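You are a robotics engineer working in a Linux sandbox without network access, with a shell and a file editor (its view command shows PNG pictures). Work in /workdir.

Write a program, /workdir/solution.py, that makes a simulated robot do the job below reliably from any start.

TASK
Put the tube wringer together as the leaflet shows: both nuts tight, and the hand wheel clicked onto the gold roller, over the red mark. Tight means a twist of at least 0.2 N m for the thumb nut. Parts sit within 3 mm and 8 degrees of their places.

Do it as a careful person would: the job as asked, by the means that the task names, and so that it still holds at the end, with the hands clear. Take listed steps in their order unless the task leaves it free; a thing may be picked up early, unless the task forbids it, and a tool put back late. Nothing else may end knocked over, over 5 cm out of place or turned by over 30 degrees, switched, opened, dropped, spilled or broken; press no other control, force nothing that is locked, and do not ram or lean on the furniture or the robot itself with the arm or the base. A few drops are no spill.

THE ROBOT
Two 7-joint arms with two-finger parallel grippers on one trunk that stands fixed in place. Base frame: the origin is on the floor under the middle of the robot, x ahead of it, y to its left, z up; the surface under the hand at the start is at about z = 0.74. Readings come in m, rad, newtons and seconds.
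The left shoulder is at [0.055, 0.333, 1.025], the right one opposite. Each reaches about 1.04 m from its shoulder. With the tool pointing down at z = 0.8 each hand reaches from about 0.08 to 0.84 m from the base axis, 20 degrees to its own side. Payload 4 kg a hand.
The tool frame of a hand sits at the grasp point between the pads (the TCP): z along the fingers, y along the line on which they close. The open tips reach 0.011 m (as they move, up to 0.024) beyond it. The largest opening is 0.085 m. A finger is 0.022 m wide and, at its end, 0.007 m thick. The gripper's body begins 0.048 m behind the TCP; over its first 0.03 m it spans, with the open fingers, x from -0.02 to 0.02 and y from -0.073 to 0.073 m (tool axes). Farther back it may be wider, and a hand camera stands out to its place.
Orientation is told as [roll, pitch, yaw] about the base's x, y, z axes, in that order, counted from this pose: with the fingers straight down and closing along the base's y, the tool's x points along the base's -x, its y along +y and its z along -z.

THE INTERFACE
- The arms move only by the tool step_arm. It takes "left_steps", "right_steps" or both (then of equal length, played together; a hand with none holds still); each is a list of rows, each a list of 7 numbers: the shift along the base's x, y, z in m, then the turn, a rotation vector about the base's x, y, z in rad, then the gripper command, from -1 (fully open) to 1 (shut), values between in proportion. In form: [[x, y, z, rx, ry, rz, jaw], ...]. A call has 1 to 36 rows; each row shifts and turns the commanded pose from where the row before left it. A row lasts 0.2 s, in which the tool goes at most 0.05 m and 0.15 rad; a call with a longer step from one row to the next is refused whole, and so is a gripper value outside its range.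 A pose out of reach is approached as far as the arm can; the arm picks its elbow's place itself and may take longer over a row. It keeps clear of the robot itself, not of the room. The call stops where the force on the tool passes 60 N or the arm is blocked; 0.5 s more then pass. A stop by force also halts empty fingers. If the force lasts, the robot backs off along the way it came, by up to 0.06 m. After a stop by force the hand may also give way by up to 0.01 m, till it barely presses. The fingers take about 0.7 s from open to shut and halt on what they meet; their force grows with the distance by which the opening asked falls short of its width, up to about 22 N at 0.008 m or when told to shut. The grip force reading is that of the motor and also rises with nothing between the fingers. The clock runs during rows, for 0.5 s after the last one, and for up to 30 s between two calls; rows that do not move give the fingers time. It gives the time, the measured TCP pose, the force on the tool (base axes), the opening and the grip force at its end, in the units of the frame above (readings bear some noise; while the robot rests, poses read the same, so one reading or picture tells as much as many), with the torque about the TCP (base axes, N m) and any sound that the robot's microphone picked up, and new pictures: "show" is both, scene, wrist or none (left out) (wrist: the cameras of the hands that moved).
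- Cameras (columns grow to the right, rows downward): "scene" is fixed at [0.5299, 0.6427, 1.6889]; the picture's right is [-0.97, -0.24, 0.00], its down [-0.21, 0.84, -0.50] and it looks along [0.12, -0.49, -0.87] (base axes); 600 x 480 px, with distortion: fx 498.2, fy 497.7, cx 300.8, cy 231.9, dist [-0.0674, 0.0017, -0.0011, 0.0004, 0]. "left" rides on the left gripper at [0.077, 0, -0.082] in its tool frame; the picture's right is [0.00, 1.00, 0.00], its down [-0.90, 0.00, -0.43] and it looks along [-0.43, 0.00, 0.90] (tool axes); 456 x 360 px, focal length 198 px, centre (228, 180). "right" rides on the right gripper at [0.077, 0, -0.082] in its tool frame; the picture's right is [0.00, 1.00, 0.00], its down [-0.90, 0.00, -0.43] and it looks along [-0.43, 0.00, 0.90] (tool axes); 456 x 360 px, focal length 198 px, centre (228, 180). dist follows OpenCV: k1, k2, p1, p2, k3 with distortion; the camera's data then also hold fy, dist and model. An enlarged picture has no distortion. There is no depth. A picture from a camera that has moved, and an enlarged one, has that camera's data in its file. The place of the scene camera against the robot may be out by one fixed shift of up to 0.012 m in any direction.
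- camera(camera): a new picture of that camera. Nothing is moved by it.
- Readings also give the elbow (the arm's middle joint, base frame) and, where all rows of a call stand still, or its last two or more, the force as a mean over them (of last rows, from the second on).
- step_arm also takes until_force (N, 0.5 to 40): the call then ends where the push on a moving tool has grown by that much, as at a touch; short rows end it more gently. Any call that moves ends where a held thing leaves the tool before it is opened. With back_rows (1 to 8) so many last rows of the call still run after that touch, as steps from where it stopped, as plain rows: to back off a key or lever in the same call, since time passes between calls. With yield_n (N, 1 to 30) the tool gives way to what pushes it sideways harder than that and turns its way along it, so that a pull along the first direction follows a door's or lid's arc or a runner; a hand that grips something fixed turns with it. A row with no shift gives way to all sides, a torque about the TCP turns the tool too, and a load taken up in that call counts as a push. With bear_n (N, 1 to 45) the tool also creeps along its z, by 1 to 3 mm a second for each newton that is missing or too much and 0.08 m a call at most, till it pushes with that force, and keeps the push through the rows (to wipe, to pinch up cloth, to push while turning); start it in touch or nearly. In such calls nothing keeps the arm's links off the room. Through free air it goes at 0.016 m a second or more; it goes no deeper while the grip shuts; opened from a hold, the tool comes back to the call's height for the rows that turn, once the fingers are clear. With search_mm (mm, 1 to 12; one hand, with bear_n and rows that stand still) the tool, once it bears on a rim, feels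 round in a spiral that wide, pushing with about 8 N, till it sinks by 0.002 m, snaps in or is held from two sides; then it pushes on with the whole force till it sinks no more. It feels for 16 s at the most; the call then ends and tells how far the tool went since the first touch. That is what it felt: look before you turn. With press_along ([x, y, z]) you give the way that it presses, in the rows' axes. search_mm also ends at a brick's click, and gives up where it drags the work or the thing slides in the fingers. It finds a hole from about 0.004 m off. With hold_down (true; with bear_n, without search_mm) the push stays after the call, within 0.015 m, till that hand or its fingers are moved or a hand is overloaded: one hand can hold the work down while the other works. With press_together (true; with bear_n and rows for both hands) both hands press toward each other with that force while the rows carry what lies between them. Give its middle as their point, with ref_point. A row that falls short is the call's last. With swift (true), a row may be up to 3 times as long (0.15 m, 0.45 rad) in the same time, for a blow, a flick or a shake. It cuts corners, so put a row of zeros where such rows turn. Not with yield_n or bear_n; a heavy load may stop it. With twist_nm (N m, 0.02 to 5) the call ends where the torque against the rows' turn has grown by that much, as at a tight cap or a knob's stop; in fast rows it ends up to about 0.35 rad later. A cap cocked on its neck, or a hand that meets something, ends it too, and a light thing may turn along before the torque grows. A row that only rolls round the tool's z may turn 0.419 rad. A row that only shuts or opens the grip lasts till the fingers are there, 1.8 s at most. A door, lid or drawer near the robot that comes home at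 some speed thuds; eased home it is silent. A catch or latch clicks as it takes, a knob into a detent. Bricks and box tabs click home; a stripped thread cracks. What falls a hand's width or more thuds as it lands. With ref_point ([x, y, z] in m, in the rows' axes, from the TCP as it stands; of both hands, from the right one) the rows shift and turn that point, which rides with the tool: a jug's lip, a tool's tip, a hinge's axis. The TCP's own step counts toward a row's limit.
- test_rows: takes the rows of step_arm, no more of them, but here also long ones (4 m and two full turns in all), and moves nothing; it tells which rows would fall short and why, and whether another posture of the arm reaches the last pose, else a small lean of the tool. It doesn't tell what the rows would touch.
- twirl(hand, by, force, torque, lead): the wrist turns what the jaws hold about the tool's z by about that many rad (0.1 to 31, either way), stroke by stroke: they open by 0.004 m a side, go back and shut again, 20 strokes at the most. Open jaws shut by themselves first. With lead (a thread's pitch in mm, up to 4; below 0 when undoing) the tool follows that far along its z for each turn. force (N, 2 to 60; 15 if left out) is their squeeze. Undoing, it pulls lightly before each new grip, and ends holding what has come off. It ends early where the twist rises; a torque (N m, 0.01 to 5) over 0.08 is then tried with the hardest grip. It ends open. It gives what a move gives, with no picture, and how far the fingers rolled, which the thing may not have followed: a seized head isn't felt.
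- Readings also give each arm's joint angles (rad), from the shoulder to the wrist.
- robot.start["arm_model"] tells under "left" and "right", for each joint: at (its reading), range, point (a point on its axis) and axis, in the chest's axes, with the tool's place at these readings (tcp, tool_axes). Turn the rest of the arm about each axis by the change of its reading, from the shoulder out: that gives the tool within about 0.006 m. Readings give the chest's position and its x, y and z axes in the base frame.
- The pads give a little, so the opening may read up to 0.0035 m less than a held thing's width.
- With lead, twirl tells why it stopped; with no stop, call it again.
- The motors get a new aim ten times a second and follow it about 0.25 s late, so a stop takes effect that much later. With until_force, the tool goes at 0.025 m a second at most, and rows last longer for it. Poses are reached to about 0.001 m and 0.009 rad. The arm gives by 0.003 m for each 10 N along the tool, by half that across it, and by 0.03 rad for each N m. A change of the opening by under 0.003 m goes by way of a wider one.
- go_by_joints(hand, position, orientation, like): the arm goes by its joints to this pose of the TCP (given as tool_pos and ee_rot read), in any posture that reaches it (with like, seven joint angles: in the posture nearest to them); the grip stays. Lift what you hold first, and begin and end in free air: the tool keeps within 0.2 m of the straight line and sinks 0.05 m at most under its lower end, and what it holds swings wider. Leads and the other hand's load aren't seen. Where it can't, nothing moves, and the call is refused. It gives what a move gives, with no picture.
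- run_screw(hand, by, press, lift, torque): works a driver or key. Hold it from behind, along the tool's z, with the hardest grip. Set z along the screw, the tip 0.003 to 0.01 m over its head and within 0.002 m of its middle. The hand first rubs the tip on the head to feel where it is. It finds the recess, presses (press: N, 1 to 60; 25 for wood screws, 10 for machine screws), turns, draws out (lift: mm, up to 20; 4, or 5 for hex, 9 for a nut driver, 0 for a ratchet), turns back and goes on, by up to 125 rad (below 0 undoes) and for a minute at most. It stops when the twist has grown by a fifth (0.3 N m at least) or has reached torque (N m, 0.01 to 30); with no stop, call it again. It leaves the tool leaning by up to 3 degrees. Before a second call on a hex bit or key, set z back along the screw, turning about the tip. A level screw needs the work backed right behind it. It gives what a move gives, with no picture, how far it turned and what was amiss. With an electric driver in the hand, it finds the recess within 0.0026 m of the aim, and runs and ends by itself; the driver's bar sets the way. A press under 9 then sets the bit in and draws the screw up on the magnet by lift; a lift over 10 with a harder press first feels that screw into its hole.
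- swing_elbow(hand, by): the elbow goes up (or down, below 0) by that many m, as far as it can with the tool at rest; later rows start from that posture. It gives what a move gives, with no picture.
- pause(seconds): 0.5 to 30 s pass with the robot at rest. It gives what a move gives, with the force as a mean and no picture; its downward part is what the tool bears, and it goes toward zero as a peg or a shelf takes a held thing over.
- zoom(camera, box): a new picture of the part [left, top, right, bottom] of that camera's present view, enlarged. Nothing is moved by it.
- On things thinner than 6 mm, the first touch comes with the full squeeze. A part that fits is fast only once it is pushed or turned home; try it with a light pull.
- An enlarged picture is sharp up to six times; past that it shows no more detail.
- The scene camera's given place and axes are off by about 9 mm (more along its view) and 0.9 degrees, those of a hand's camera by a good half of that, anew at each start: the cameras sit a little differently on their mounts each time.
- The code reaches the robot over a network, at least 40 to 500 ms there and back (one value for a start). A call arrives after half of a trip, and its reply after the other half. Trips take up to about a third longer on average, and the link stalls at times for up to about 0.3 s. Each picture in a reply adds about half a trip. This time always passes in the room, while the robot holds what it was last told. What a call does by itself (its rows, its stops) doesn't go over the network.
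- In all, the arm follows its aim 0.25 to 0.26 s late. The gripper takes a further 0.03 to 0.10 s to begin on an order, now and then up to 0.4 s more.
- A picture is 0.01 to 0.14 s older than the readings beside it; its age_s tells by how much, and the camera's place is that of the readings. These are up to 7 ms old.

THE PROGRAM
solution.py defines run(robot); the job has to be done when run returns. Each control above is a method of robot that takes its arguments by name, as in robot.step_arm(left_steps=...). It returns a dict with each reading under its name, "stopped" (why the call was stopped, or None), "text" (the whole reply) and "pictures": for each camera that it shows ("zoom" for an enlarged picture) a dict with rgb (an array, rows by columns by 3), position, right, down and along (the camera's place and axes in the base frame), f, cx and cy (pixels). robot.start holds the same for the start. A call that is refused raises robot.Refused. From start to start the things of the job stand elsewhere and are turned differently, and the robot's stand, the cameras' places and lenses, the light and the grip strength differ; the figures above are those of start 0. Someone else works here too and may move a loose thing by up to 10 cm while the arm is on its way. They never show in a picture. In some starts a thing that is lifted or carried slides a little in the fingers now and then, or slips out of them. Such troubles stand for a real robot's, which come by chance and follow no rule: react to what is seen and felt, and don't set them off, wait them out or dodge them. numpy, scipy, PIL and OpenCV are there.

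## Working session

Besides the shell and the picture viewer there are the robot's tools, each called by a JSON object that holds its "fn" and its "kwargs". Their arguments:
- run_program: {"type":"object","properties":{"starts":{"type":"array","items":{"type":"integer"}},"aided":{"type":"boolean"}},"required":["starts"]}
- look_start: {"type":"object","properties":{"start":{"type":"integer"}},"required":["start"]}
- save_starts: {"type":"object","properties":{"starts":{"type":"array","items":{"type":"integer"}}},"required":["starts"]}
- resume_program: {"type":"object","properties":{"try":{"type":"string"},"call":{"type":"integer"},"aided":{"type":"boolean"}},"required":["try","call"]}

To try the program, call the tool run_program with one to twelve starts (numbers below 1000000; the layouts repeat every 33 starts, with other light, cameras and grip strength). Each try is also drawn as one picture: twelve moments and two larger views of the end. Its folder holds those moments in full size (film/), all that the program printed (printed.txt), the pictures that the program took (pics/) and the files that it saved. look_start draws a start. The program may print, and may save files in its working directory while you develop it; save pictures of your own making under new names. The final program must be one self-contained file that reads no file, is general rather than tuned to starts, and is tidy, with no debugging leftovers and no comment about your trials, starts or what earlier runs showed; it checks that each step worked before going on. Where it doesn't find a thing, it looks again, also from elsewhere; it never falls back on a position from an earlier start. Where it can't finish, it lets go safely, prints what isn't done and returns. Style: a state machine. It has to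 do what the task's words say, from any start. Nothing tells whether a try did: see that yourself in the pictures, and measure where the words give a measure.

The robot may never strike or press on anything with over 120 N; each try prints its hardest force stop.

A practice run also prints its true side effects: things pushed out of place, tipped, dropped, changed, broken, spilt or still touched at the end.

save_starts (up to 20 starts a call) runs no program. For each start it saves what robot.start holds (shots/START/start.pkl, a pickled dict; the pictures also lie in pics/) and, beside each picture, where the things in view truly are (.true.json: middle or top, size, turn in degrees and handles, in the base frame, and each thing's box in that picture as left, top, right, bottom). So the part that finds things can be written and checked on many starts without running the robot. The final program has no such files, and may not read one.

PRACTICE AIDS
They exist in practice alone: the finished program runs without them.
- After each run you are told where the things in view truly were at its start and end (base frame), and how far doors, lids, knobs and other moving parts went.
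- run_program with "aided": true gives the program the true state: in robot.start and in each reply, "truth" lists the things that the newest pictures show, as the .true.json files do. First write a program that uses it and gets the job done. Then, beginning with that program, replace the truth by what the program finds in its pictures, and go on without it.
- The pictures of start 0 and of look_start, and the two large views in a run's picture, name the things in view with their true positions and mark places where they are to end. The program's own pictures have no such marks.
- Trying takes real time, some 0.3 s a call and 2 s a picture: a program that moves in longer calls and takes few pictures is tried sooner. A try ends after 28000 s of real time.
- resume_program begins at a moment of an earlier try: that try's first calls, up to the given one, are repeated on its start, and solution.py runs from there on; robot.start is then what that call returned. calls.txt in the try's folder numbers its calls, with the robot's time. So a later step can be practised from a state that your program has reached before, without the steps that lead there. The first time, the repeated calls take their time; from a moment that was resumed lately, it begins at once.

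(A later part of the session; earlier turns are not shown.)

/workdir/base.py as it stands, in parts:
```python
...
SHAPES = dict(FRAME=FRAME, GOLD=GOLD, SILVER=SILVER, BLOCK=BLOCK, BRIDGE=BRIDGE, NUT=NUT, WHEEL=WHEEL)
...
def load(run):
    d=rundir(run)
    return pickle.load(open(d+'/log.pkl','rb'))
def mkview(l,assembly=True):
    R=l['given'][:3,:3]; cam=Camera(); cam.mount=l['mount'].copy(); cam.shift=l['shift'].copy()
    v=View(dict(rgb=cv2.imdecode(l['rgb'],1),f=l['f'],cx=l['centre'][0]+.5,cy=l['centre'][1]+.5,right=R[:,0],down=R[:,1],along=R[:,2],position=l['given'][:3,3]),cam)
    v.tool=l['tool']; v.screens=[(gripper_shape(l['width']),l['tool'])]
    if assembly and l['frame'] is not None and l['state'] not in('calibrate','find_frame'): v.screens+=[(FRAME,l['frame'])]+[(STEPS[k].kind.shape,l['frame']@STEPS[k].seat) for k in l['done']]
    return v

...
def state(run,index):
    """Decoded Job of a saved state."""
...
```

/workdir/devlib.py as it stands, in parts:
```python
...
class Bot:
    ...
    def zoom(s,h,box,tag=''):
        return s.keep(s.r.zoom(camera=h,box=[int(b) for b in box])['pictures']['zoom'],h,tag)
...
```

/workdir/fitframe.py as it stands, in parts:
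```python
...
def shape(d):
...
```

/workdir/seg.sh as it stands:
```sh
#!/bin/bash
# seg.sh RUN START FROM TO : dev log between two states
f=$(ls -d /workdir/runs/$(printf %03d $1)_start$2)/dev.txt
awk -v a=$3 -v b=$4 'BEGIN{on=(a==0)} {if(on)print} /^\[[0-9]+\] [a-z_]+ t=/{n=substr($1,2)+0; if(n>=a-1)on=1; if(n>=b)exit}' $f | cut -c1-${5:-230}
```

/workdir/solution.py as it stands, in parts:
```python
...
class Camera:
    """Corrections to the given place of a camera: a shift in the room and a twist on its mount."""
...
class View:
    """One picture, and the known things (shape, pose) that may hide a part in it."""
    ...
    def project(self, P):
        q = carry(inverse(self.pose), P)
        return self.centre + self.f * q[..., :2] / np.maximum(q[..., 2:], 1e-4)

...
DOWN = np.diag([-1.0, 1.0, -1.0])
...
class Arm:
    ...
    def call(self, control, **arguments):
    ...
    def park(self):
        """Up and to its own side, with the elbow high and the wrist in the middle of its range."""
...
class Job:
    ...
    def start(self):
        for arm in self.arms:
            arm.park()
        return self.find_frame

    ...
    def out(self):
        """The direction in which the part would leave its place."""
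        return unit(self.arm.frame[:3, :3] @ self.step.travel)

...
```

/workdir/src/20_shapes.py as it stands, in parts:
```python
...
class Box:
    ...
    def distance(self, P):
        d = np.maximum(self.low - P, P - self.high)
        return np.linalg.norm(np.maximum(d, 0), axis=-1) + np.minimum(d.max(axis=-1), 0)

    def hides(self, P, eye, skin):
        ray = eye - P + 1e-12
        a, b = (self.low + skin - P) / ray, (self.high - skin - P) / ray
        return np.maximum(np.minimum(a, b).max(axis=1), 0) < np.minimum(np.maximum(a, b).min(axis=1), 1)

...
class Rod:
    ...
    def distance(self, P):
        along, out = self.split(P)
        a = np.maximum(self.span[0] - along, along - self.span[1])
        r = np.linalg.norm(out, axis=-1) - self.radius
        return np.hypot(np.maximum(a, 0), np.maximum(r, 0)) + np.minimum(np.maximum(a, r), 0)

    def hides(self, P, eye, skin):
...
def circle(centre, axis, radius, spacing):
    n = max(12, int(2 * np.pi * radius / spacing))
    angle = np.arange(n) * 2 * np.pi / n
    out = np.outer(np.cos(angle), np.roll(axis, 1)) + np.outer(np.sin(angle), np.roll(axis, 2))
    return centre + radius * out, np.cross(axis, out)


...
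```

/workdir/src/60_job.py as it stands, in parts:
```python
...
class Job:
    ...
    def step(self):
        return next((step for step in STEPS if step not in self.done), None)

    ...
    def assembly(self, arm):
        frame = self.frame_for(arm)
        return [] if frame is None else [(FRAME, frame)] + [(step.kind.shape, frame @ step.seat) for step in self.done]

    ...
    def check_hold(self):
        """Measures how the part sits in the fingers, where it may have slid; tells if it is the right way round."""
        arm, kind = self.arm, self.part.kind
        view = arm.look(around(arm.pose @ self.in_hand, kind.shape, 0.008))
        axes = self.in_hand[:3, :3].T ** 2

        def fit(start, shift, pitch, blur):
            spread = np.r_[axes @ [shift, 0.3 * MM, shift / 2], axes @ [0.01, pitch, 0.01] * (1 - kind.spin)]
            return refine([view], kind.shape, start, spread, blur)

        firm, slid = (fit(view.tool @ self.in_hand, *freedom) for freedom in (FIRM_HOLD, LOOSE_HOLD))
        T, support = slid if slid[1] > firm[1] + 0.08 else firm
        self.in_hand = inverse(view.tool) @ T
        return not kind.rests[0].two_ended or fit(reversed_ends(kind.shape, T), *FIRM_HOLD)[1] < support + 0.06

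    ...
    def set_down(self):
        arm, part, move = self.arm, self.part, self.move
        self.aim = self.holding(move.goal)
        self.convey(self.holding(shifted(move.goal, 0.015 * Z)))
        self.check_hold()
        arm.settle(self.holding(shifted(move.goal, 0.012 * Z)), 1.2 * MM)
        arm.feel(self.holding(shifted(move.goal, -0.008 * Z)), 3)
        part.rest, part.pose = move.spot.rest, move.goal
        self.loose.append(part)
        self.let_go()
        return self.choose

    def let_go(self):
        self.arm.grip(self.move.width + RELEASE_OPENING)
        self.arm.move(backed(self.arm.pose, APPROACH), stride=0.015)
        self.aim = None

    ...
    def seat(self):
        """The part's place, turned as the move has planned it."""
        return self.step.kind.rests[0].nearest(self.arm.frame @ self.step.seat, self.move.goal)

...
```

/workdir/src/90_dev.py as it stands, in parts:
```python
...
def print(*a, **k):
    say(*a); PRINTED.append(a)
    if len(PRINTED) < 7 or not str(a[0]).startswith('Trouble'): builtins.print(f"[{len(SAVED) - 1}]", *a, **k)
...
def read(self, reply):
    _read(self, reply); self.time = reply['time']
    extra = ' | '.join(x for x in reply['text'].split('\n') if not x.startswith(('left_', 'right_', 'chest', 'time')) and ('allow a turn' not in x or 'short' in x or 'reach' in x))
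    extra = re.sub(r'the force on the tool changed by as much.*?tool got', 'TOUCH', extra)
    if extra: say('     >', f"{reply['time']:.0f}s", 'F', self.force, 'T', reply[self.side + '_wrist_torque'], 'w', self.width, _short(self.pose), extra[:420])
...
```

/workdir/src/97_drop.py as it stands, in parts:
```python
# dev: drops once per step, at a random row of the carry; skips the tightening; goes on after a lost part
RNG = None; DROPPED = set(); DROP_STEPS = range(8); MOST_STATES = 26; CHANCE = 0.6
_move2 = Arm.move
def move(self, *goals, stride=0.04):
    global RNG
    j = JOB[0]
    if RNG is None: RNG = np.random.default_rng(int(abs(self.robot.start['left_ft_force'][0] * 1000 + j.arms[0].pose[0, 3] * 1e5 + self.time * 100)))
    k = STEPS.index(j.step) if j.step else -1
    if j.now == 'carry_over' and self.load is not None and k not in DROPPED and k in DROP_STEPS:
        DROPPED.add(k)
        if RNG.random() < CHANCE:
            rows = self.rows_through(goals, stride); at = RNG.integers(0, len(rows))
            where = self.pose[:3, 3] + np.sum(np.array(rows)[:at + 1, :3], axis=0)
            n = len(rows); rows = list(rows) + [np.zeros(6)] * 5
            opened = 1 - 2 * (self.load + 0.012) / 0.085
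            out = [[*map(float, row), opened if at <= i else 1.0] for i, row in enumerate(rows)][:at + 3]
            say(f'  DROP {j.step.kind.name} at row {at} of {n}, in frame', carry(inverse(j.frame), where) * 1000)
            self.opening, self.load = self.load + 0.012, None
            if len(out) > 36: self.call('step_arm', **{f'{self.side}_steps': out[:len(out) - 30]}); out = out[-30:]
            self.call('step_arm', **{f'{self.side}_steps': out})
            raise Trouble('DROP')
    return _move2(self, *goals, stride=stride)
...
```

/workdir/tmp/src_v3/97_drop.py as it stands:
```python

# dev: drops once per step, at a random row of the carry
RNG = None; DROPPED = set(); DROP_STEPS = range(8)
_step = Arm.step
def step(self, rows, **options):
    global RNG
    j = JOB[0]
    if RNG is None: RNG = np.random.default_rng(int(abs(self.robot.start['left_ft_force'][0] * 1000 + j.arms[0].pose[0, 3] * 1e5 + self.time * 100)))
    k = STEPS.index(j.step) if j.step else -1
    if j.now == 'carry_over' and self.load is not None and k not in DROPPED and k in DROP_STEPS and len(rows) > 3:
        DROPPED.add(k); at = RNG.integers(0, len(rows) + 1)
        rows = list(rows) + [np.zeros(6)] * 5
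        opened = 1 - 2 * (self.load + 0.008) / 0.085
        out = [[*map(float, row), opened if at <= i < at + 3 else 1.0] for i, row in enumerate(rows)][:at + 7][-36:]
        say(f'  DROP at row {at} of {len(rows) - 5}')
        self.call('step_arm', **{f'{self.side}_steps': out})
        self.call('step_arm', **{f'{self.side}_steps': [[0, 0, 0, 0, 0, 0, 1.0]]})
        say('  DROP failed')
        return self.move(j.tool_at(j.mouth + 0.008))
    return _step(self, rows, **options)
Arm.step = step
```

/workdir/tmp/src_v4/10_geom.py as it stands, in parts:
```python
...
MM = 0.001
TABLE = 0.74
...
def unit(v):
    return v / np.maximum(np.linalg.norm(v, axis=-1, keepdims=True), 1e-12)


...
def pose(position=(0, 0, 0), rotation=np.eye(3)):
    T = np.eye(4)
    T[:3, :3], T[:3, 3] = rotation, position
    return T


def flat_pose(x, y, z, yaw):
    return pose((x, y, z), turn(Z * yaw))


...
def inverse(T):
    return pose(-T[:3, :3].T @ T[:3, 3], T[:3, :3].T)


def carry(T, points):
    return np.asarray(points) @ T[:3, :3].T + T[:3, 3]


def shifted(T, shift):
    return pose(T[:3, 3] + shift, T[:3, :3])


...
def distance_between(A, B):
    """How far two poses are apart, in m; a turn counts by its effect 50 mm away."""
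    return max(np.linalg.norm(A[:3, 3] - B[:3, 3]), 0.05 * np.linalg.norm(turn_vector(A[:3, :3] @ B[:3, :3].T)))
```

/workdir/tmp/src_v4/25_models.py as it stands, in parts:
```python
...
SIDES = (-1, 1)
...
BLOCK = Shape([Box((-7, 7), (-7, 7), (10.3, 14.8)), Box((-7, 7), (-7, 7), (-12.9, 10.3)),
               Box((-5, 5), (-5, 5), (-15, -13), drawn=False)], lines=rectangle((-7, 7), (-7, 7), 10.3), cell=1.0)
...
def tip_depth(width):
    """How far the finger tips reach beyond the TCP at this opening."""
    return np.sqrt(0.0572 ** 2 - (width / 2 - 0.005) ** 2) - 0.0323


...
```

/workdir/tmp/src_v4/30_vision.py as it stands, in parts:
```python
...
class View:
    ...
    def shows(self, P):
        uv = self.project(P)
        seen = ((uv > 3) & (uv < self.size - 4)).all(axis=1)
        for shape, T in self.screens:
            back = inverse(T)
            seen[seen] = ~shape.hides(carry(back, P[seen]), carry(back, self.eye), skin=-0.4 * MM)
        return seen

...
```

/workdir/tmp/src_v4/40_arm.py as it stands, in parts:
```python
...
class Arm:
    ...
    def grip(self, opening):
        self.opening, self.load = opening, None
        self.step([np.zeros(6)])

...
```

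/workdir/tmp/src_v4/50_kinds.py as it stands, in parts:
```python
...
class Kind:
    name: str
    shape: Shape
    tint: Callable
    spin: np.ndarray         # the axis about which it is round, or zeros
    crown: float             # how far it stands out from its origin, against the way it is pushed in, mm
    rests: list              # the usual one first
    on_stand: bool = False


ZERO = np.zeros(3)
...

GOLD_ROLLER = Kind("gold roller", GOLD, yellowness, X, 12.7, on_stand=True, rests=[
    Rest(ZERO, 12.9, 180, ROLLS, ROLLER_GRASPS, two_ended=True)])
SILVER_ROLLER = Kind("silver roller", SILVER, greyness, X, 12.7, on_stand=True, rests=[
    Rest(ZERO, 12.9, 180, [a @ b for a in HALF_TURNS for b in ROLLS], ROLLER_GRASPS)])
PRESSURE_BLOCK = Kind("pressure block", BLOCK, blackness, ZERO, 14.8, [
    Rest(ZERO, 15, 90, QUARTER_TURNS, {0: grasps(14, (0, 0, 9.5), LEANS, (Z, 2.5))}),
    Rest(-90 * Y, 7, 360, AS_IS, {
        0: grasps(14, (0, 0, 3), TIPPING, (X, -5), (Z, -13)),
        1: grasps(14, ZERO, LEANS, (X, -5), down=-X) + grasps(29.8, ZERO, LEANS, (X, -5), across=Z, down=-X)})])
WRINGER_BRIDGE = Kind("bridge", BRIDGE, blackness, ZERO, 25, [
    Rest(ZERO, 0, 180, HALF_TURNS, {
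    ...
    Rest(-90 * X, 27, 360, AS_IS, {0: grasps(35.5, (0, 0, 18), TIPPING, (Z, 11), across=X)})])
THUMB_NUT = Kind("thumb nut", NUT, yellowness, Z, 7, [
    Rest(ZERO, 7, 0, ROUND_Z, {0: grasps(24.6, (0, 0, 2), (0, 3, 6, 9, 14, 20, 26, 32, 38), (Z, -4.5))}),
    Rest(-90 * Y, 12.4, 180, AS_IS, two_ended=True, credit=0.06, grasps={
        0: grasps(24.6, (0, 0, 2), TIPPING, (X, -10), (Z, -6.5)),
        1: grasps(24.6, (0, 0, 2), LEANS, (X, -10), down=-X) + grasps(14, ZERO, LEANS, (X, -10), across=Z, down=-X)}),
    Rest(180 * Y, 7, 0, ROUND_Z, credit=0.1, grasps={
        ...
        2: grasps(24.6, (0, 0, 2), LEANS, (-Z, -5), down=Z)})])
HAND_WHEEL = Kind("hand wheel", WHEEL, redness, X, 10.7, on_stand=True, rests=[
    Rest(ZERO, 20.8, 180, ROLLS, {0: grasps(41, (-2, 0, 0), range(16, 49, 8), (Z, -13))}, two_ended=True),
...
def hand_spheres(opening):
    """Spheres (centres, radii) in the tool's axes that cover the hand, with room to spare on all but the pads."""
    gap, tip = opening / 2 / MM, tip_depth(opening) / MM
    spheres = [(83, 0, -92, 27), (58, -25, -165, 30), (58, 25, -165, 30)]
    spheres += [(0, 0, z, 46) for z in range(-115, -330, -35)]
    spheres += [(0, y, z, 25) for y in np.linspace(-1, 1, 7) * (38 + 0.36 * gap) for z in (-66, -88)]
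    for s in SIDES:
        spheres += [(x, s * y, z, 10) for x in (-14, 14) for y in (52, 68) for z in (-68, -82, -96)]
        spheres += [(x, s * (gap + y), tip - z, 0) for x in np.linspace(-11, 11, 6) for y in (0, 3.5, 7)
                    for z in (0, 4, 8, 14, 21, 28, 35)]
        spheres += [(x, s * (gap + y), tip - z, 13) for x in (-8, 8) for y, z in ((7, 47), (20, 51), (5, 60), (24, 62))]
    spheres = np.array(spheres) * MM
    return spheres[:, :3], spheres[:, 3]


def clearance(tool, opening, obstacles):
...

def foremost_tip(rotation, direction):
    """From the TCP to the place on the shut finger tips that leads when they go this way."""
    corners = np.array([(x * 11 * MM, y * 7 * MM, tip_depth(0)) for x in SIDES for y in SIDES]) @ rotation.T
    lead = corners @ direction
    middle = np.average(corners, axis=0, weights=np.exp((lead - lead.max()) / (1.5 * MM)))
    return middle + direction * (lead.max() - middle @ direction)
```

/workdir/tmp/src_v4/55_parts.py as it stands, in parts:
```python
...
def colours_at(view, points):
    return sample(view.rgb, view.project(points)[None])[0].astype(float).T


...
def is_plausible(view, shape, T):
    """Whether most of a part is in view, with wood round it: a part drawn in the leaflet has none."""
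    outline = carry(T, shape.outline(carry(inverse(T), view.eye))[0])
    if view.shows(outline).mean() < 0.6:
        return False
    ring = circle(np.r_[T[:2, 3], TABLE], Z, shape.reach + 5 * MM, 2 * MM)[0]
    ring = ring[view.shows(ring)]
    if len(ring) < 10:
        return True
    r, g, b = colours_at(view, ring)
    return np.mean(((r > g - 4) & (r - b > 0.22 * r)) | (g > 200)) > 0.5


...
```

View /workdir/tmp/a.png

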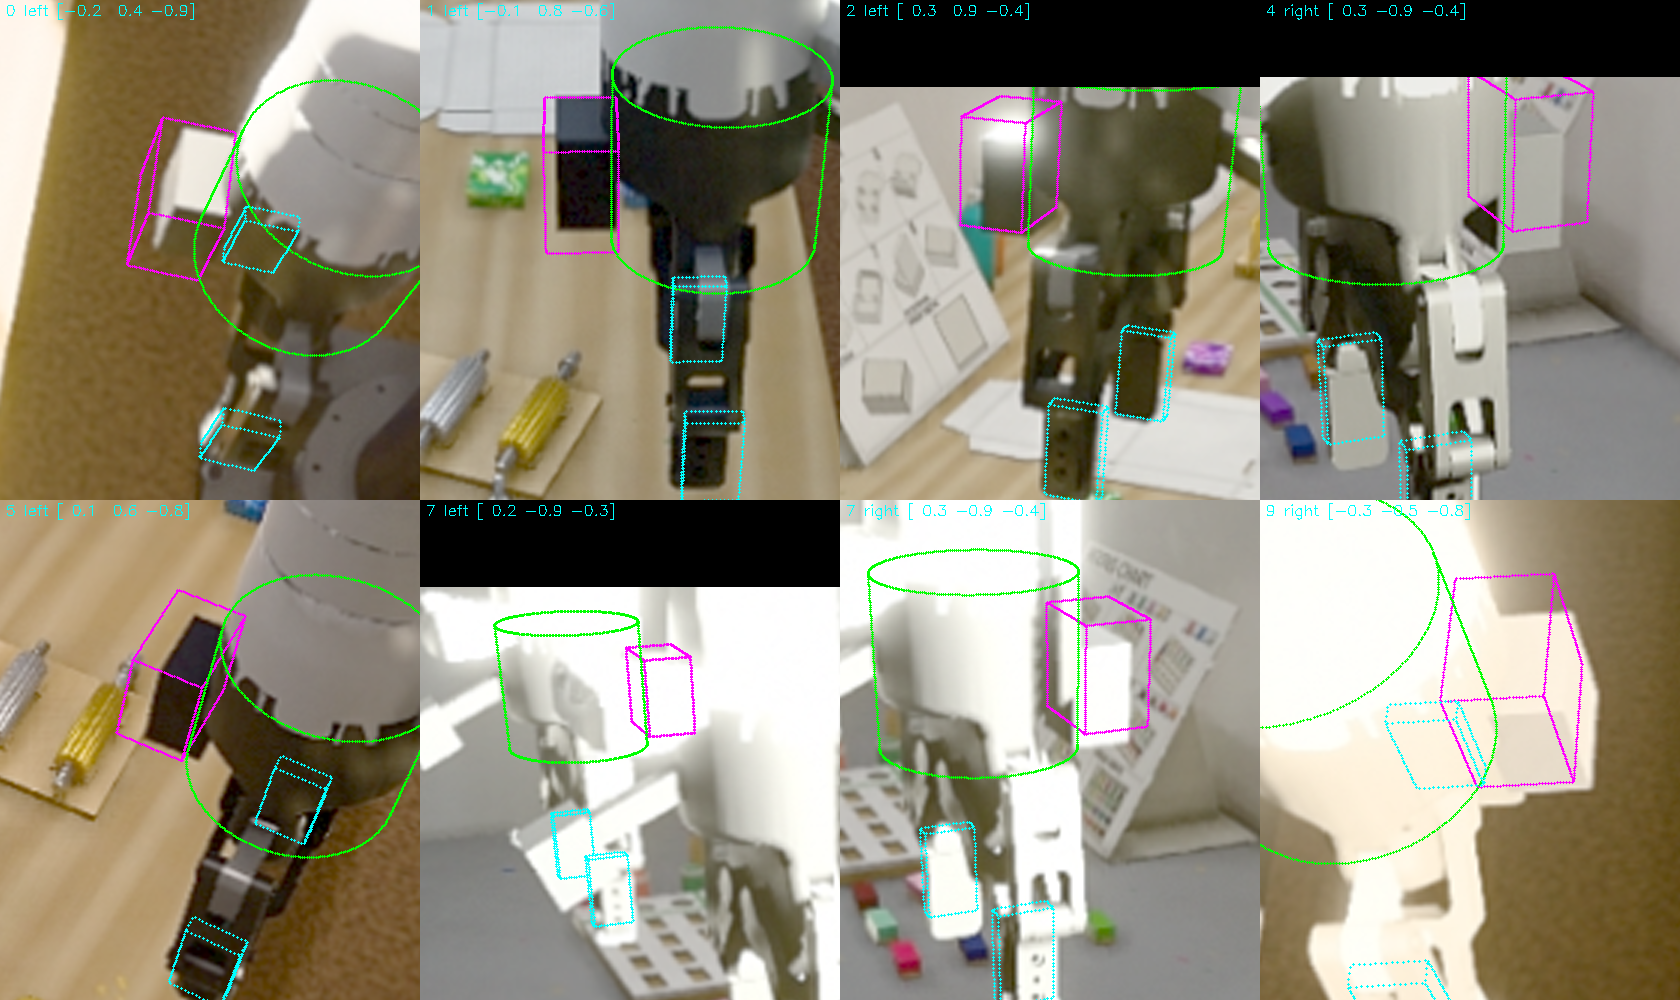

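```bash
cd /workdir && cat > ed.py <<'EOF'
class F:
    def __init__(s,p): s.p='/workdir/src/'+p; s.t=open(s.p).read()
    def rep(s,a,b):
        assert s.t.count(a)==1,(s.t.count(a),a)
        s.t=s.t.replace(a,b); return s
    def cut(s,a,b,new=''):
        i=s.t.index(a); j=s.t.index(b,i) if b else len(s.t); s.t=s.t[:i]+new+s.t[j:]; return s
    def save(s): open(s.p,'w').write(s.t)
EOF
python3 - <<'EOF'
from ed import F
f=F('50_kinds.py')
f.rep("""    for s in SIDES:
        spheres += [(x, s * y, z, 10)""","""    for s in SIDES:
        spheres += [(-49, s * 9, z, 16) for z in (-93, -112)]
        spheres += [(x, s * y, z, 10)""")
f.cut("def foremost_tip",None,'''def first_touch(tool, out, shape, T):
    """The pose at which the shut finger tips, coming in to this one from the given side, meet a shape."""
    tips = np.array(list(itertools.product(range(-11, 12), (-7, -3.5, 0, 3.5, 7), (0, -5, -10)))) * MM
    poses = [shifted(tool, out * distance) for distance in np.arange(0.05, 0, -0.2 * MM)]
    gaps = np.array([shape.distance(carry(inverse(T) @ at, tips + Z * tip_depth(0))).min() for at in poses])
    return poses[np.argmax(gaps < 0)]
''')
f.rep("""    crown: float             # how far it stands out from its origin, against the way it is pushed in, mm
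""","")
f.rep("yellowness, X, 12.7, on_stand","yellowness, X, on_stand").rep("greyness, X, 12.7, on_stand","greyness, X, on_stand")
f.rep("blackness, ZERO, 14.8, [","blackness, ZERO, [").rep("blackness, ZERO, 25, [","blackness, ZERO, [")
f.rep("yellowness, Z, 7, [","yellowness, Z, [").rep("redness, X, 10.7, on_stand","redness, X, on_stand")
f.save()
f=F('60_job.py')
f.rep("""        self.let_go()
        arm.grip(0)
        R = arm.pose[:3, :3]
        touch = pose(self.seat[:3, 3] + self.out * step.kind.crown * MM - foremost_tip(R, -self.out), R)
""","""        touch = first_touch(arm.pose, self.out, step.kind.shape, self.seat)
        self.let_go()
        arm.grip(0)
""")
f.rep("""        T, support = slid if slid[1] > firm[1] + 0.08 else firm
""","""        sight = unit(firm[0][:3, 3] - view.eye)
        at_same_depth = shifted(slid[0], sight * ((firm[0] - slid[0])[:3, 3] @ sight))
        has_slid = slid[1] > firm[1] + 0.08 and distance_between(at_same_depth, firm[0]) > 1.5 * MM
        T, support = slid if has_slid else firm
""")
f.save()
f=F('55_parts.py')
f.rep("""    if view.shows(outline).mean() < 0.6:""","""    if view.shows(outline).sum() <= 0.6 * len(outline):""")
f.rep("""((r > g - 4) & (r - b > 0.22 * r))""","""((r > g - 4) & (g > 0.45 * r) & (r - b > 0.22 * r))""")
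f.save()
EOF
cat > t21.py <<'EOF'
from base import *
# wood test on ghosts and on real parts
def frac(view,shape,T):
    ring = circle(np.r_[T[:2, 3], TABLE], Z, shape.reach + 5 * MM, 2 * MM)[0]; ring = ring[view.shows(ring)]
    if len(ring)<10: return (1,1,1)
    r,g,b=colours_at(view,ring); old=((r > g - 4) & (r - b > 0.22 * r)) | (g > 200); new=((r > g - 4) & (g>0.45*r) & (r - b > 0.22 * r)) | (g > 200)
    return old.mean(),new.mean(),np.median(g/(r+1))
L=load('15:35')
for k in (49,50): print(k,frac(mkview(L[k]),BLOCK,flat_pose(0.8307,-0.0402,0.7613,1.42)))
R=[]
for d in sorted(glob.glob('runs/01[35]_start*')):
    L=pickle.load(open(d+'/log.pkl','rb'))
    for i,l in enumerate(L[:-1]):
        if l['state']=='approach' and L[i+1]['state'] in('insert','set_down') and l['fits']:
            n,_,T,s=max(l['fits'],key=lambda f:f[3]); R.append((frac(mkview(l),SHAPES[n],T),d[5:],i,n))
R.sort(key=lambda r:r[0][1]); print(len(R)); [print(np.round(r[0],2),r[1:]) for r in R[:8]]; print(min(r[0][2] for r in R))
for run,i in(('15:35',26),('15:35',56),('15:44',8),('15:44',52),('15:44',41),('15:44',34),('15:44',28),('15:44',13)):
    j=state(run,i); 
    if j._name!='press_home': print(run,i,j._name); continue
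    t=time.time(); T=first_touch(j.arm.pose,j.out,j.step.kind.shape,j.seat); print(j.step.kind.name,(T-j.arm.pose)[:3,3]*1000,carry(inverse(j.frame),T[:3,3])*1000,'%.2fs'%(time.time()-t),clearance(T,0,j.assembly(j.arm)))
EOF
grep press_home runs/015_start44/dev.txt | tr '\n' ' '; python3 t21.py
```

```text
[8] press_home t=179 cpu=0.0  [14] press_home t=216 cpu=0.0  [20] press_home t=268 cpu=0.0  [26] press_home t=302 cpu=0.0  [32] press_home t=340 cpu=0.0  [39] press_home t=588 cpu=0.0  [46] press_home t=844 cpu=0.0  [53] press_home t=911 cpu=0.0  49 (np.float64(0.7605633802816901), np.float64(0.5633802816901409), np.float64(0.75))
50 (np.float64(0.6338028169014085), np.float64(0.4084507042253521), np.float64(0.7294117647058823))
148
[1.   0.68 0.78] ('015_start37', 51, 'WHEEL')
[1.   0.68 0.77] ('015_start43', 58, 'WHEEL')
[1.   0.7  0.81] ('015_start34', 60, 'WHEEL')
[1.   0.7  0.73] ('015_start35', 96, 'WHEEL')
[1.   0.7  0.73] ('015_start38', 61, 'WHEEL')
[1.   0.7  0.75] ('015_start39', 50, 'WHEEL')
[1.  0.7 0.7] ('015_start40', 93, 'WHEEL')
[1.   0.7  0.78] ('015_start41', 33, 'WHEEL')
0.6896551724137931
pressure block [ 0.  -0.  11.4] [ 51.2949  -2.6288 122.    ] 0.13s 0.003120131443820502
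pressure block [ 0.  -0.  12.4] [ 50.8999  -0.0281 120.9   ] 0.13s 0.0017577538980278707
gold roller [ 0.  -0.  20.6] [-0.3501 -0.0044 72.8   ] 0.15s 0.021563403393301015
15:44 52 click_on
15:44 41 approach
15:44 34 approach
15:44 28 approach
15:44 13 insert
```

```bash
cd /workdir && python3 - <<'EOF'
from ed import F
f=F('55_parts.py')
f.cut("    outline = carry(T, shape.outline","    if len(ring) < 10:",'''    eye = carry(inverse(T), view.eye)
    outline = carry(T, shape.outline(eye)[0])
    if view.shows(outline).sum() <= 0.6 * len(outline):
        return False
    ring = circle(np.r_[T[:2, 3], TABLE], Z, shape.reach + 5 * MM, 2 * MM)[0]
    ring = ring[view.shows(ring) & ~shape.hides(carry(inverse(T), ring), eye)]
''')
f.save()
f=F('97_drop.py')
f.rep("if RNG.random() < CHANCE:","if RNG.random() < (0.9 if j.step.kind in (THUMB_NUT, PRESSURE_BLOCK) else 0.4):")
f.rep("at = RNG.integers(0, len(rows))","at = RNG.integers(0, min(len(rows), 8 if RNG.random() < 0.65 else 99))")
f.rep("MOST_STATES = 26","MOST_STATES = 36")
f.save()
EOF
./build.sh src/97_drop.py
```

```text
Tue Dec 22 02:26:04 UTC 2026
```

{"fn": "run_program", "kwargs": {"starts": [47,48,49,50,51,52,74,36], "aided": true}}

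```text
start 47: the program ran to its end; ended at 1353 s after 446 calls; force stops 0; side effects: none; picture: runs/016_start47/film.png
truly, at the start (base frame, m): gold roller middle [0.646, -0.291, 0.761], turned 57.0 degrees; silver roller middle [0.704, -0.259, 0.761], turned 27.0 degrees; pressure block middle [0.512, 0.039, 0.755], turned 94.0 degrees; pressure block middle [0.72, 0.23, 0.755], turned 42.0 degrees; wringer bridge middle [0.79, 0.311, 0.752], turned 89.0 degrees; hand wheel middle [0.773, -0.235, 0.769], turned -161.0 degrees; thumb nut middle [0.54, -0.004, 0.747], turned 144.0 degrees; thumb nut middle [0.606, 0.156, 0.747], turned 75.0 degrees; roller rest middle [0.709, -0.258, 0.746], turned -71.0 degrees
truly, at the end (base frame, m): gold roller middle [0.666, 0.015, 0.775], turned 2.0 degrees; silver roller middle [0.666, 0.025, 0.801], turned 9.0 degrees; pressure block middle [0.666, -0.026, 0.821], turned -90.0 degrees; pressure block middle [0.666, 0.076, 0.821], turned 0.0 degrees; wringer bridge middle [0.666, 0.025, 0.849], turned 90.0 degrees; hand wheel middle [0.666, -0.053, 0.775], turned -180.0 degrees; thumb nut middle [0.647, 0.076, 0.859], turned -119.0 degrees; thumb nut middle [0.685, -0.026, 0.859], turned 97.0 degrees; blue painting middle [0.576, -0.55, 0.748], turned -86.0 degrees
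[99] The tube wringer is assembled.

start 48: the program ran to its end; ended at 1418 s after 446 calls; force stops 0; side effects: none; picture: runs/016_start48/film.png
truly, at the start (base frame, m): gold roller middle [0.657, -0.235, 0.761], turned -2.0 degrees; silver roller middle [0.714, -0.268, 0.761], turned -31.0 degrees; pressure block middle [0.56, -0.126, 0.755], turned 153.0 degrees; pressure block middle [0.559, 0.012, 0.755], turned -178.0 degrees; wringer bridge middle [0.678, 0.193, 0.752], turned 28.0 degrees; hand wheel middle [0.771, -0.314, 0.769], turned 141.0 degrees; thumb nut middle [0.609, 0.284, 0.747], turned -59.0 degrees; thumb nut middle [0.52, 0.168, 0.747], turned 48.0 degrees
truly, at the end (base frame, m): gold roller middle [0.666, -0.035, 0.775], turned 178.0 degrees; silver roller middle [0.666, -0.025, 0.801], turned 178.0 degrees; pressure block middle [0.666, 0.026, 0.821], turned 90.0 degrees; pressure block middle [0.666, -0.076, 0.821], turned 90.0 degrees; wringer bridge middle [0.667, -0.025, 0.849], turned -90.0 degrees; hand wheel middle [0.667, -0.103, 0.775], turned -180.0 degrees; thumb nut middle [0.685, -0.076, 0.859], turned 159.0 degrees; thumb nut middle [0.647, 0.026, 0.859], turned 128.0 degrees; blue painting middle [0.576, -0.6, 0.748], turned -86.0 degrees
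[104] The tube wringer is assembled.

start 49: the program ran to its end; ended at 1851 s after 537 calls; force stops 0; side effects: none; picture: runs/016_start49/film.png
truly, at the start (base frame, m): gold roller middle [0.622, -0.167, 0.761], turned 24.0 degrees; silver roller middle [0.688, -0.171, 0.761], turned -6.0 degrees; pressure block middle [0.544, 0.158, 0.755], turned 95.0 degrees; pressure block middle [0.529, -0.042, 0.755], turned 19.0 degrees; wringer bridge middle [0.69, 0.271, 0.752], turned 29.0 degrees; hand wheel middle [0.759, -0.189, 0.769], turned 166.0 degrees; thumb nut middle [0.541, 0.073, 0.747], turned 125.0 degrees; thumb nut middle [0.762, 0.047, 0.747], turned -131.0 degrees; roller rest middle [0.692, -0.173, 0.746], turned -104.0 degrees
truly, at the end (base frame, m): gold roller middle [0.666, 0.015, 0.775], turned 5.0 degrees; silver roller middle [0.666, 0.026, 0.801], turned 178.0 degrees; pressure block middle [0.666, -0.026, 0.821], turned 0.0 degrees; pressure block middle [0.666, 0.076, 0.821], turned 90.0 degrees; wringer bridge middle [0.666, 0.024, 0.849], turned -90.0 degrees; hand wheel middle [0.666, -0.053, 0.775], turned -1.0 degrees; thumb nut middle [0.559, 0.068, 0.752], turned 0.0 degrees; blue painting middle [0.576, -0.55, 0.748], turned -86.0 degrees
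[64] Trouble: no way to take the thumb nut to its place
[68] Trouble: no way to take the thumb nut to its place
[72] Trouble: no way to take the thumb nut to its place
[76] Trouble: no way to take the thumb nut to its place
[81] Trouble: the thumb nut is not where it was seen
[86] Trouble: the thumb nut is not where it was seen
[99] LOST thumb nut
[116] The tube wringer is assembled.

start 50: the program ran to its end; ended at 1752 s after 578 calls; force stops 0; side effects: none; picture: runs/016_start50/film.png
truly, at the start (base frame, m): gold roller middle [0.613, -0.198, 0.761], turned 64.0 degrees; silver roller middle [0.666, -0.16, 0.761], turned 34.0 degrees; pressure block middle [0.487, 0.195, 0.755], turned 46.0 degrees; pressure block middle [0.541, 0.105, 0.755], turned -13.0 degrees; wringer bridge middle [0.644, 0.34, 0.752], turned -145.0 degrees; hand wheel middle [0.731, -0.127, 0.769], turned -154.0 degrees; thumb nut middle [0.469, 0.029, 0.747], turned 64.0 degrees; thumb nut middle [0.536, 0.171, 0.747], turned 179.0 degrees
truly, at the end (base frame, m): gold roller middle [0.616, 0.015, 0.775], turned 0.0 degrees; silver roller middle [0.616, 0.026, 0.801], turned 0.0 degrees; pressure block middle [0.616, -0.026, 0.821], turned -90.0 degrees; pressure block middle [0.616, 0.076, 0.821], turned 0.0 degrees; wringer bridge middle [0.616, 0.024, 0.849], turned -90.0 degrees; hand wheel middle [0.615, -0.053, 0.775], turned 180.0 degrees; thumb nut middle [0.635, -0.026, 0.859], turned 155.0 degrees; thumb nut middle [0.597, 0.076, 0.859], turned -150.0 degrees; blue painting middle [0.526, -0.55, 0.748], turned -86.0 degrees; crimson swatch middle [0.604, 0.677, 0.75], turned -96.0 degrees
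[132] The tube wringer is assembled.

start 51: the program ran to its end; ended at 1292 s after 448 calls; force stops 0; side effects: none; picture: runs/016_start51/film.png
truly, at the start (base frame, m): gold roller middle [0.616, -0.35, 0.761], turned 47.0 degrees; silver roller middle [0.678, -0.328, 0.761], turned 17.0 degrees; pressure block middle [0.532, -0.225, 0.755], turned -38.0 degrees; pressure block middle [0.52, -0.04, 0.755], turned 160.0 degrees; wringer bridge middle [0.722, 0.234, 0.752], turned -115.0 degrees; hand wheel middle [0.75, -0.316, 0.769], turned -170.0 degrees; thumb nut middle [0.577, -0.048, 0.747], turned -149.0 degrees; thumb nut middle [0.606, 0.086, 0.747], turned -33.0 degrees; roller rest middle [0.683, -0.327, 0.746], turned -80.0 degrees
truly, at the end (base frame, m): gold roller middle [0.666, -0.085, 0.775], turned 2.0 degrees; silver roller middle [0.666, -0.075, 0.801], turned 163.0 degrees; pressure block middle [0.666, -0.126, 0.821], turned 90.0 degrees; pressure block middle [0.666, -0.024, 0.821], turned 90.0 degrees; wringer bridge middle [0.666, -0.074, 0.849], turned -90.0 degrees; hand wheel middle [0.666, -0.153, 0.775], turned 180.0 degrees; thumb nut middle [0.647, -0.024, 0.859], turned 173.0 degrees; thumb nut middle [0.685, -0.126, 0.859], turned 66.0 degrees; blue painting middle [0.576, -0.65, 0.748], turned -86.0 degrees; crimson swatch middle [0.654, 0.577, 0.75], turned -96.0 degrees
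[105] The tube wringer is assembled.

start 52: the program ran to its end; ended at 1186 s after 271 calls; force stops 0; side effects: none; picture: runs/016_start52/film.png
truly, at the start (base frame, m): gold roller middle [0.668, -0.232, 0.761], turned 41.0 degrees; silver roller middle [0.732, -0.216, 0.761], turned 12.0 degrees; pressure block middle [0.626, 0.317, 0.755], turned 120.0 degrees; pressure block middle [0.57, 0.204, 0.755], turned -166.0 degrees; wringer bridge middle [0.747, 0.244, 0.752], turned -59.0 degrees; hand wheel middle [0.805, -0.211, 0.769], turned -176.0 degrees; thumb nut middle [0.68, 0.123, 0.747], turned -130.0 degrees; thumb nut middle [0.516, 0.054, 0.747], turned 52.0 degrees
truly, at the end (base frame, m): gold roller middle [0.666, -0.036, 0.775], turned 0.0 degrees; silver roller middle [0.666, -0.025, 0.815], turned 90.0 degrees; pressure block middle [0.626, 0.317, 0.755], turned 120.0 degrees; pressure block middle [0.57, 0.204, 0.755], turned -166.0 degrees; wringer bridge middle [0.747, 0.244, 0.752], turned -59.0 degrees; hand wheel middle [0.805, -0.211, 0.769], turned -176.0 degrees; thumb nut middle [0.68, 0.123, 0.747], turned -130.0 degrees; thumb nut middle [0.516, 0.054, 0.747], turned 52.0 degrees; blue painting middle [0.576, -0.6, 0.748], turned -86.0 degrees
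[24] Trouble: the silver roller is not where it was seen
[28] Trouble: no way to take the silver roller to its place
[33] Trouble: the silver roller is not where it was seen
[37] Trouble: no way to take the silver roller to its place
[42] Trouble: the silver roller is not where it was seen
[47] Trouble: the silver roller is not where it was seen
[51] LOST silver roller
[52] Not fitted: silver roller, pressure block, pressure block, bridge, thumb nut, thumb nut, hand wheel.

start 74: the program ran to its end; ended at 1393 s after 461 calls; force stops 0; side effects: none; picture: runs/016_start74/film.png
truly, at the start (base frame, m): gold roller middle [0.296, -0.693, 0.761], turned 26.0 degrees; silver roller middle [0.362, -0.696, 0.761], turned -4.0 degrees; pressure block middle [0.522, -0.643, 0.755], turned -10.0 degrees; pressure block middle [0.55, -0.293, 0.755], turned 132.0 degrees; wringer bridge middle [0.673, -0.267, 0.752], turned 77.0 degrees; hand wheel middle [0.434, -0.71, 0.769], turned 168.0 degrees; thumb nut middle [0.403, -0.376, 0.747], turned -132.0 degrees; thumb nut middle [0.392, -0.505, 0.747], turned 57.0 degrees; roller rest middle [0.367, -0.697, 0.746], turned -102.0 degrees; tube wringer leaflet middle [0.78, -0.669, 0.873], turned -137.0 degrees
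truly, at the end (base frame, m): gold roller middle [0.481, -0.531, 0.775], turned 103.0 degrees; silver roller middle [0.489, -0.524, 0.801], turned 130.0 degrees; pressure block middle [0.525, -0.488, 0.821], turned 134.0 degrees; wringer bridge middle [0.489, -0.524, 0.849], turned -135.0 degrees; hand wheel middle [0.434, -0.579, 0.775], turned 135.0 degrees; thumb nut middle [0.511, -0.474, 0.859], turned -72.0 degrees; thumb nut middle [0.466, -0.573, 0.859], turned -76.0 degrees; roller rest middle [0.367, -0.697, 0.746], turned -102.0 degrees
[67] Trouble: no way to take the thumb nut to its place
[80] Trouble: the part left the fingers
[88] Trouble: the part left the fingers
[104] The tube wringer is assembled.

start 36: the program ran to its end; ended at 634 s after 159 calls; force stops 0; side effects: none; picture: runs/016_start36/film.png
truly, at the start (base frame, m): gold roller middle [0.399, -0.234, 0.761], turned 38.0 degrees; silver roller middle [0.464, -0.222, 0.761], turned 8.0 degrees; pressure block middle [0.4, 0.248, 0.755], turned -163.0 degrees; pressure block middle [0.325, 0.068, 0.755], turned 91.0 degrees; wringer bridge middle [0.545, 0.273, 0.752], turned 17.0 degrees; hand wheel middle [0.537, -0.222, 0.769], turned -180.0 degrees; thumb nut middle [0.616, 0.007, 0.747], turned 146.0 degrees; thumb nut middle [0.643, -0.075, 0.747], turned -51.0 degrees; roller rest middle [0.469, -0.222, 0.746], turned -90.0 degrees
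truly, at the end (base frame, m): gold roller middle [0.435, -0.202, 0.761], turned 177.0 degrees; silver roller middle [0.466, -0.224, 0.761], turned 0.0 degrees; pressure block middle [0.4, 0.248, 0.755], turned -163.0 degrees; pressure block middle [0.325, 0.068, 0.755], turned 91.0 degrees; wringer bridge middle [0.545, 0.273, 0.752], turned 17.0 degrees; hand wheel middle [0.54, -0.222, 0.769], turned 180.0 degrees; thumb nut middle [0.616, 0.007, 0.747], turned 146.0 degrees; thumb nut middle [0.643, -0.075, 0.747], turned -51.0 degrees; blue painting middle [0.426, -0.6, 0.748], turned -86.0 degrees; crimson swatch middle [0.504, 0.627, 0.75], turned -96.0 degrees; green painting middle [0.556, -0.6, 0.748], turned -93.0 degrees; navy swatch middle [0.573, 0.628, 0.75], turned -96.0 degrees; mint swatch middle [0.504, 0.712, 0.75], turned -90.0 degrees; roller rest middle [0.472, -0.222, 0.746], turned -90.0 degrees; orange swatch middle [0.635, 0.626, 0.75], turned -94.0 degrees
[18] Trouble: the fingers met something on the way to the gold roller
[30] Trouble: the fingers met something on the way to the gold roller
[34] Trouble: no gold roller was seen
[35] LOST gold roller
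[36] Not fitted: gold roller, silver roller, pressure block, pressure block, bridge, thumb nut, thumb nut, hand wheel.
```

```bash
cd /workdir; grep -c DROP runs/016_*/dev.txt | tr '\n' ' '; echo; grep -h "  DROP" runs/016_*/dev.txt | awk '{print $2,$3}' | sort | uniq -c; ./seg.sh 16 49 52 68 190 | grep -v "fit#\|feel"; echo ======; ./seg.sh 16 74 55 72 190 | grep -v "fit#\|feel"
```

```text
runs/016_start36/dev.txt:2 runs/016_start47/dev.txt:10 runs/016_start48/dev.txt:12 runs/016_start49/dev.txt:8 runs/016_start50/dev.txt:16 runs/016_start51/dev.txt:10 runs/016_start52/dev.txt:4 runs/016_start74/dev.txt:8 
      2 bridge at
      4 gold roller
      4 hand wheel
     10 pressure block
      5 silver roller
     10 thumb nut
    view#57 true [([0.541, 0.073, 0.747], 125.0), ([0.762, 0.047, 0.747], -131.0)]
    spot#58 0 0.94 (0.5406,0.0725,0.7470,0.0); 0 0.79 (0.5446,0.0713,0.7550,0.0)
[52] approach t=655 cpu=0.4 
[53] pick t=662 cpu=0.0 w 0.0257 q [ 0.43  0.84 -0.1   1.47  0.1   0.84 -1.09]
  DROP thumb nut at row 9 of 14, in frame [-49.73 -56.1  167.21]
     > 665s F [-0.5  0.3 -0.3] T [0.01, -0.01, 0.01] w 0.0371 (0.6340,0.0751,0.9059,74.5) heard: thud
[54] carry_over t=665 cpu=0.0 w 0.0371 q [ 0.45  0.88  0.07  0.94 -0.06  1.32 -1.68]
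Trouble: DROP
[55] recover t=675 cpu=0.0 
    view#59 true [([0.529, 0.112, 0.747], 173.0), ([0.762, 0.047, 0.747], -131.0)]
[56] survey t=718 cpu=33.4 thumb nut/0 1.09 (0.7603,0.0468,0.7470,0.0); thumb nut/0 1.06 (0.5280,0.1117,0.7470,-0.0); hand wheel/0 0.73 (0.7578,-0.1885,0.7688,-103.6)
    spot#65 0 1.04 (0.7605,0.0468,0.7480,-0.0); 0 1.02 (0.7604,0.0468,0.7475,-0.0); 0 1.02 (0.7606,0.0468,0.7473,-0.0); 0 1.00 (0.7604,0.0468,0.7477,0.0)
    spot#67 0 1.06 (0.7605,0.0468,0.7480,-0.0); 0 1.04 (0.7605,0.0468,0.7475,-0.0); 0 1.04 (0.7606,0.0468,0.7473,-0.0); 0 1.01 (0.7604,0.0468,0.7476,0.0)
[57] search_frame t=738 cpu=42.4 thumb nut/0 1.09 (0.7603,0.0468,0.7470,0.0); thumb nut/0 1.06 (0.5280,0.1117,0.7470,-0.0); hand wheel/0 0.73 (0.7578,-0.1885,0.7688,-103.6)
[58] choose t=738 cpu=13.7 thumb nut/0 1.06 (0.5280,0.1117,0.7470,-0.0) left cost 0.17 lean 0/0 spot None
    spot#70 0 0.97 (0.5284,0.1118,0.7467,-0.0); 0 0.97 (0.5284,0.1118,0.7467,-0.0); 2 0.76 (0.5284,0.1120,0.7516,180.0); 2 0.76 (0.5284,0.1120,0.7516,180.0)
[59] approach t=772 cpu=4.5 
[60] pick t=782 cpu=0.0 w 0.0253 q [ 0.03  0.9  -0.66  1.58  0.62  0.87  1.55]
[61] carry_over t=786 cpu=0.0 w 0.0253 q [ 0.23  0.98 -0.5   0.88  0.42  1.37  1.13]
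    view#71 true [([0.647, 0.077, 0.871], -147.0), ([0.762, 0.047, 0.747], -131.0)]
     > 789s F [-0.2  0.3  0.1] T [-0.05, 0.02, -0.04] w 0.0253 (0.6467,0.0749,0.8789,-100.0) stopped in row 8 (left hand): TOUCH
[62] insert t=789 cpu=0.2 
[63] tighten t=792 cpu=0.0 
[64] choose t=792 cpu=17.7 
Trouble: no way to take the thumb nut to its place
[65] recover t=816 cpu=0.0 
    view#72 true [([0.647, 0.076, 0.859], -146.0), ([0.762, 0.047, 0.747], -131.0)]
[66] survey t=862 cpu=35.5 thumb nut/0 1.11 (0.7607,0.0463,0.7470,-0.0); hand wheel/0 0.77 (0.7578,-0.1888,0.7688,-104.1)
    spot#79 0 1.03 (0.7606,0.0467,0.7480,-0.0); 0 1.02 (0.7604,0.0467,0.7478,-0.0); 0 1.02 (0.7603,0.0466,0.7479,-0.0); 0 0.97 (0.7602,0.0466,0.7482,-0.0)
    spot#81 0 1.00 (0.7606,0.0467,0.7480,-0.0); 0 0.99 (0.7603,0.0467,0.7479,-0.0); 0 0.99 (0.7604,0.0467,0.7478,-0.0); 0 0.94 (0.7602,0.0466,0.7481,-0.0)
[67] search_frame t=880 cpu=45.2 thumb nut/0 1.11 (0.7607,0.0463,0.7470,-0.0); hand wheel/0 0.77 (0.7578,-0.1888,0.7688,-104.1)
[68] choose t=880 cpu=19.3 
======
    spot#65 0 0.92 (0.4019,-0.3755,0.7470,0.0); 0 0.91 (0.4027,-0.3756,0.7481,-0.0); 2 0.71 (0.4026,-0.3756,0.7531,180.0); 2 0.71 (0.4026,-0.3756,0.7531,180.0)
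[55] approach t=706 cpu=7.0 
[56] pick t=720 cpu=0.0 w 0.0255 q [-0.35  0.57 -0.29  2.17  0.37  0.45 -0.23]
[57] carry_over t=723 cpu=0.1 w 0.0255 q [-0.76  0.67 -0.72  1.63  0.49  1.04  1.02]
    view#66 true [([0.51, -0.474, 0.871], -71.0), ([0.392, -0.505, 0.747], 57.0)]
     > 731s F [-0.4  0.   0.7] T [0.01, 0.02, -0.03] w 0.0255 (0.5115,-0.4739,0.8790,65.2) stopped in row 5 (right hand): TOUCH
[58] insert t=731 cpu=0.2 
[59] tighten t=733 cpu=0.0 
[60] choose t=733 cpu=5.8 thumb nut/0 1.03 (0.3918,-0.5049,0.7470,-0.0) right cost 0.27 lean 0/0 spot None
    view#67 true [([0.511, -0.474, 0.859], -72.0), ([0.392, -0.505, 0.747], 57.0)]
    spot#68 0 0.90 (0.3923,-0.5047,0.7477,0.0); 0 0.90 (0.3923,-0.5047,0.7477,0.0); 2 0.68 (0.3922,-0.5052,0.7534,-180.0); 1 0.68 (0.3924,-0.5039,0.7499,105.6)
[61] approach t=746 cpu=10.7 
[62] pick t=764 cpu=0.0 w 0.0259 q [-0.57  0.57 -0.09  2.12  0.09  0.42 -0.81]
  DROP thumb nut at row 3 of 20, in frame [ 54.29 -81.77  98.88]
[63] carry_over t=765 cpu=0.0 w 0.0368 q [-0.58  0.38 -0.12  2.04  0.05  0.69 -0.78]
Trouble: DROP
[64] recover t=773 cpu=0.0 
    view#69 true [([0.511, -0.474, 0.859], -72.0), ([0.427, -0.489, 0.747], 167.0)]
[65] survey t=816 cpu=33.1 thumb nut/2 1.05 (0.4274,-0.4895,0.7470,-180.0); hand wheel/0 0.80 (0.4341,-0.7102,0.7688,-100.7)
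    spot#76 1 0.64 (0.5100,-0.5654,0.7825,135.8); 1 0.64 (0.5252,-0.5499,0.7830,134.5); 1 0.63 (0.5202,-0.5550,0.7839,135.8); 1 0.63 (0.5079,-0.5676,0.7833,135.1)
    spot#78 0 1.07 (0.4277,-0.4891,0.7429,-0.0); 0 1.07 (0.4277,-0.4891,0.7427,-0.0); 0 1.07 (0.4278,-0.4891,0.7431,-0.0); 2 1.01 (0.4278,-0.4892,0.7480,180.0)
[66] search_frame t=837 cpu=74.8 thumb nut/0 1.07 (0.4277,-0.4891,0.7429,-0.0); hand wheel/0 0.80 (0.4341,-0.7102,0.7688,-100.7)
[67] choose t=837 cpu=40.6 
Trouble: no way to take the thumb nut to its place
[68] recover t=875 cpu=0.0 
[69] survey t=927 cpu=44.1 thumb nut/0 1.08 (0.4278,-0.4893,0.7470,0.0); hand wheel/0 0.84 (0.4340,-0.7102,0.7688,-102.1)
    spot#85 0 1.08 (0.4277,-0.4891,0.7426,0.0); 0 1.08 (0.4277,-0.4891,0.7428,-0.0); 0 1.08 (0.4278,-0.4891,0.7431,-0.0); 2 1.04 (0.4279,-0.4892,0.7480,-180.0)
    spot#87 1 0.70 (0.5118,-0.4721,0.8615,-104.6); 1 0.70 (0.5118,-0.4721,0.8615,-104.3); 1 0.64 (0.5237,-0.5505,0.7731,133.9); 1 0.63 (0.5199,-0.5556,0.7844,135.3)
[70] search_frame t=948 cpu=83.6 thumb nut/0 1.08 (0.4278,-0.4893,0.7470,0.0); hand wheel/0 0.84 (0.4340,-0.7102,0.7688,-102.1)
[71] choose t=948 cpu=6.8 thumb nut/0 1.08 (0.4278,-0.4893,0.7470,0.0) right cost 1.15 lean 3/3 spot None
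    spot#90 2 1.02 (0.4275,-0.4892,0.7470,180.0); 2 1.00 (0.4274,-0.4891,0.7471,180.0); 0 0.83 (0.4275,-0.4890,0.7423,-0.0); 0 0.83 (0.4275,-0.4890,0.7422,-0.0)
[72] approach t=982 cpu=4.5 
```

```bash
cd /workdir && cat > tmp/hand_dev.py <<'EOF'

def run(robot):
    import pickle
    pic = robot.start["pictures"]["scene"]; v = View(pic, Camera()); R = v.pose[:3, :3]; out = []
    arm = Arm(robot, "right"); Arm(robot, "left").park()
    P = v.eye + 0.66 * R[:, 2] - 0.08 * R[:, 0]
    z = -R[:, 0]
    for k, x in enumerate((R[:, 2], R[:, 1], -R[:, 2])):
        T = pose(P, np.column_stack([x, np.cross(z, x), z]))
        try:
            arm.call("go_by_joints", hand="right", position=P.tolist(), orientation=Rotation.from_matrix(T[:3, :3] @ DOWN).as_euler("xyz").tolist())
        except Trouble as t:
            print(t); continue
        for o in (0.085, 0.045, 0.03, 0.0) if k != 1 else (0.03,):
            arm.grip(o); arm.call("pause", seconds=0.5)
            c = v.project(carry(arm.pose, [(0, 0, -0.07)]))[0]
            r = robot.zoom(camera="scene", box=[int(c[0] - 100), int(c[1] - 80), int(c[0] + 100), int(c[1] + 80)])
            out.append((r["pictures"]["zoom"], arm.pose, arm.width))
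    pickle.dump(out, open("hand.pkl", "wb"))
EOF
cat src/[1-8]*.py tmp/hand_dev.py > solution.py
```

```text
(no output)
```

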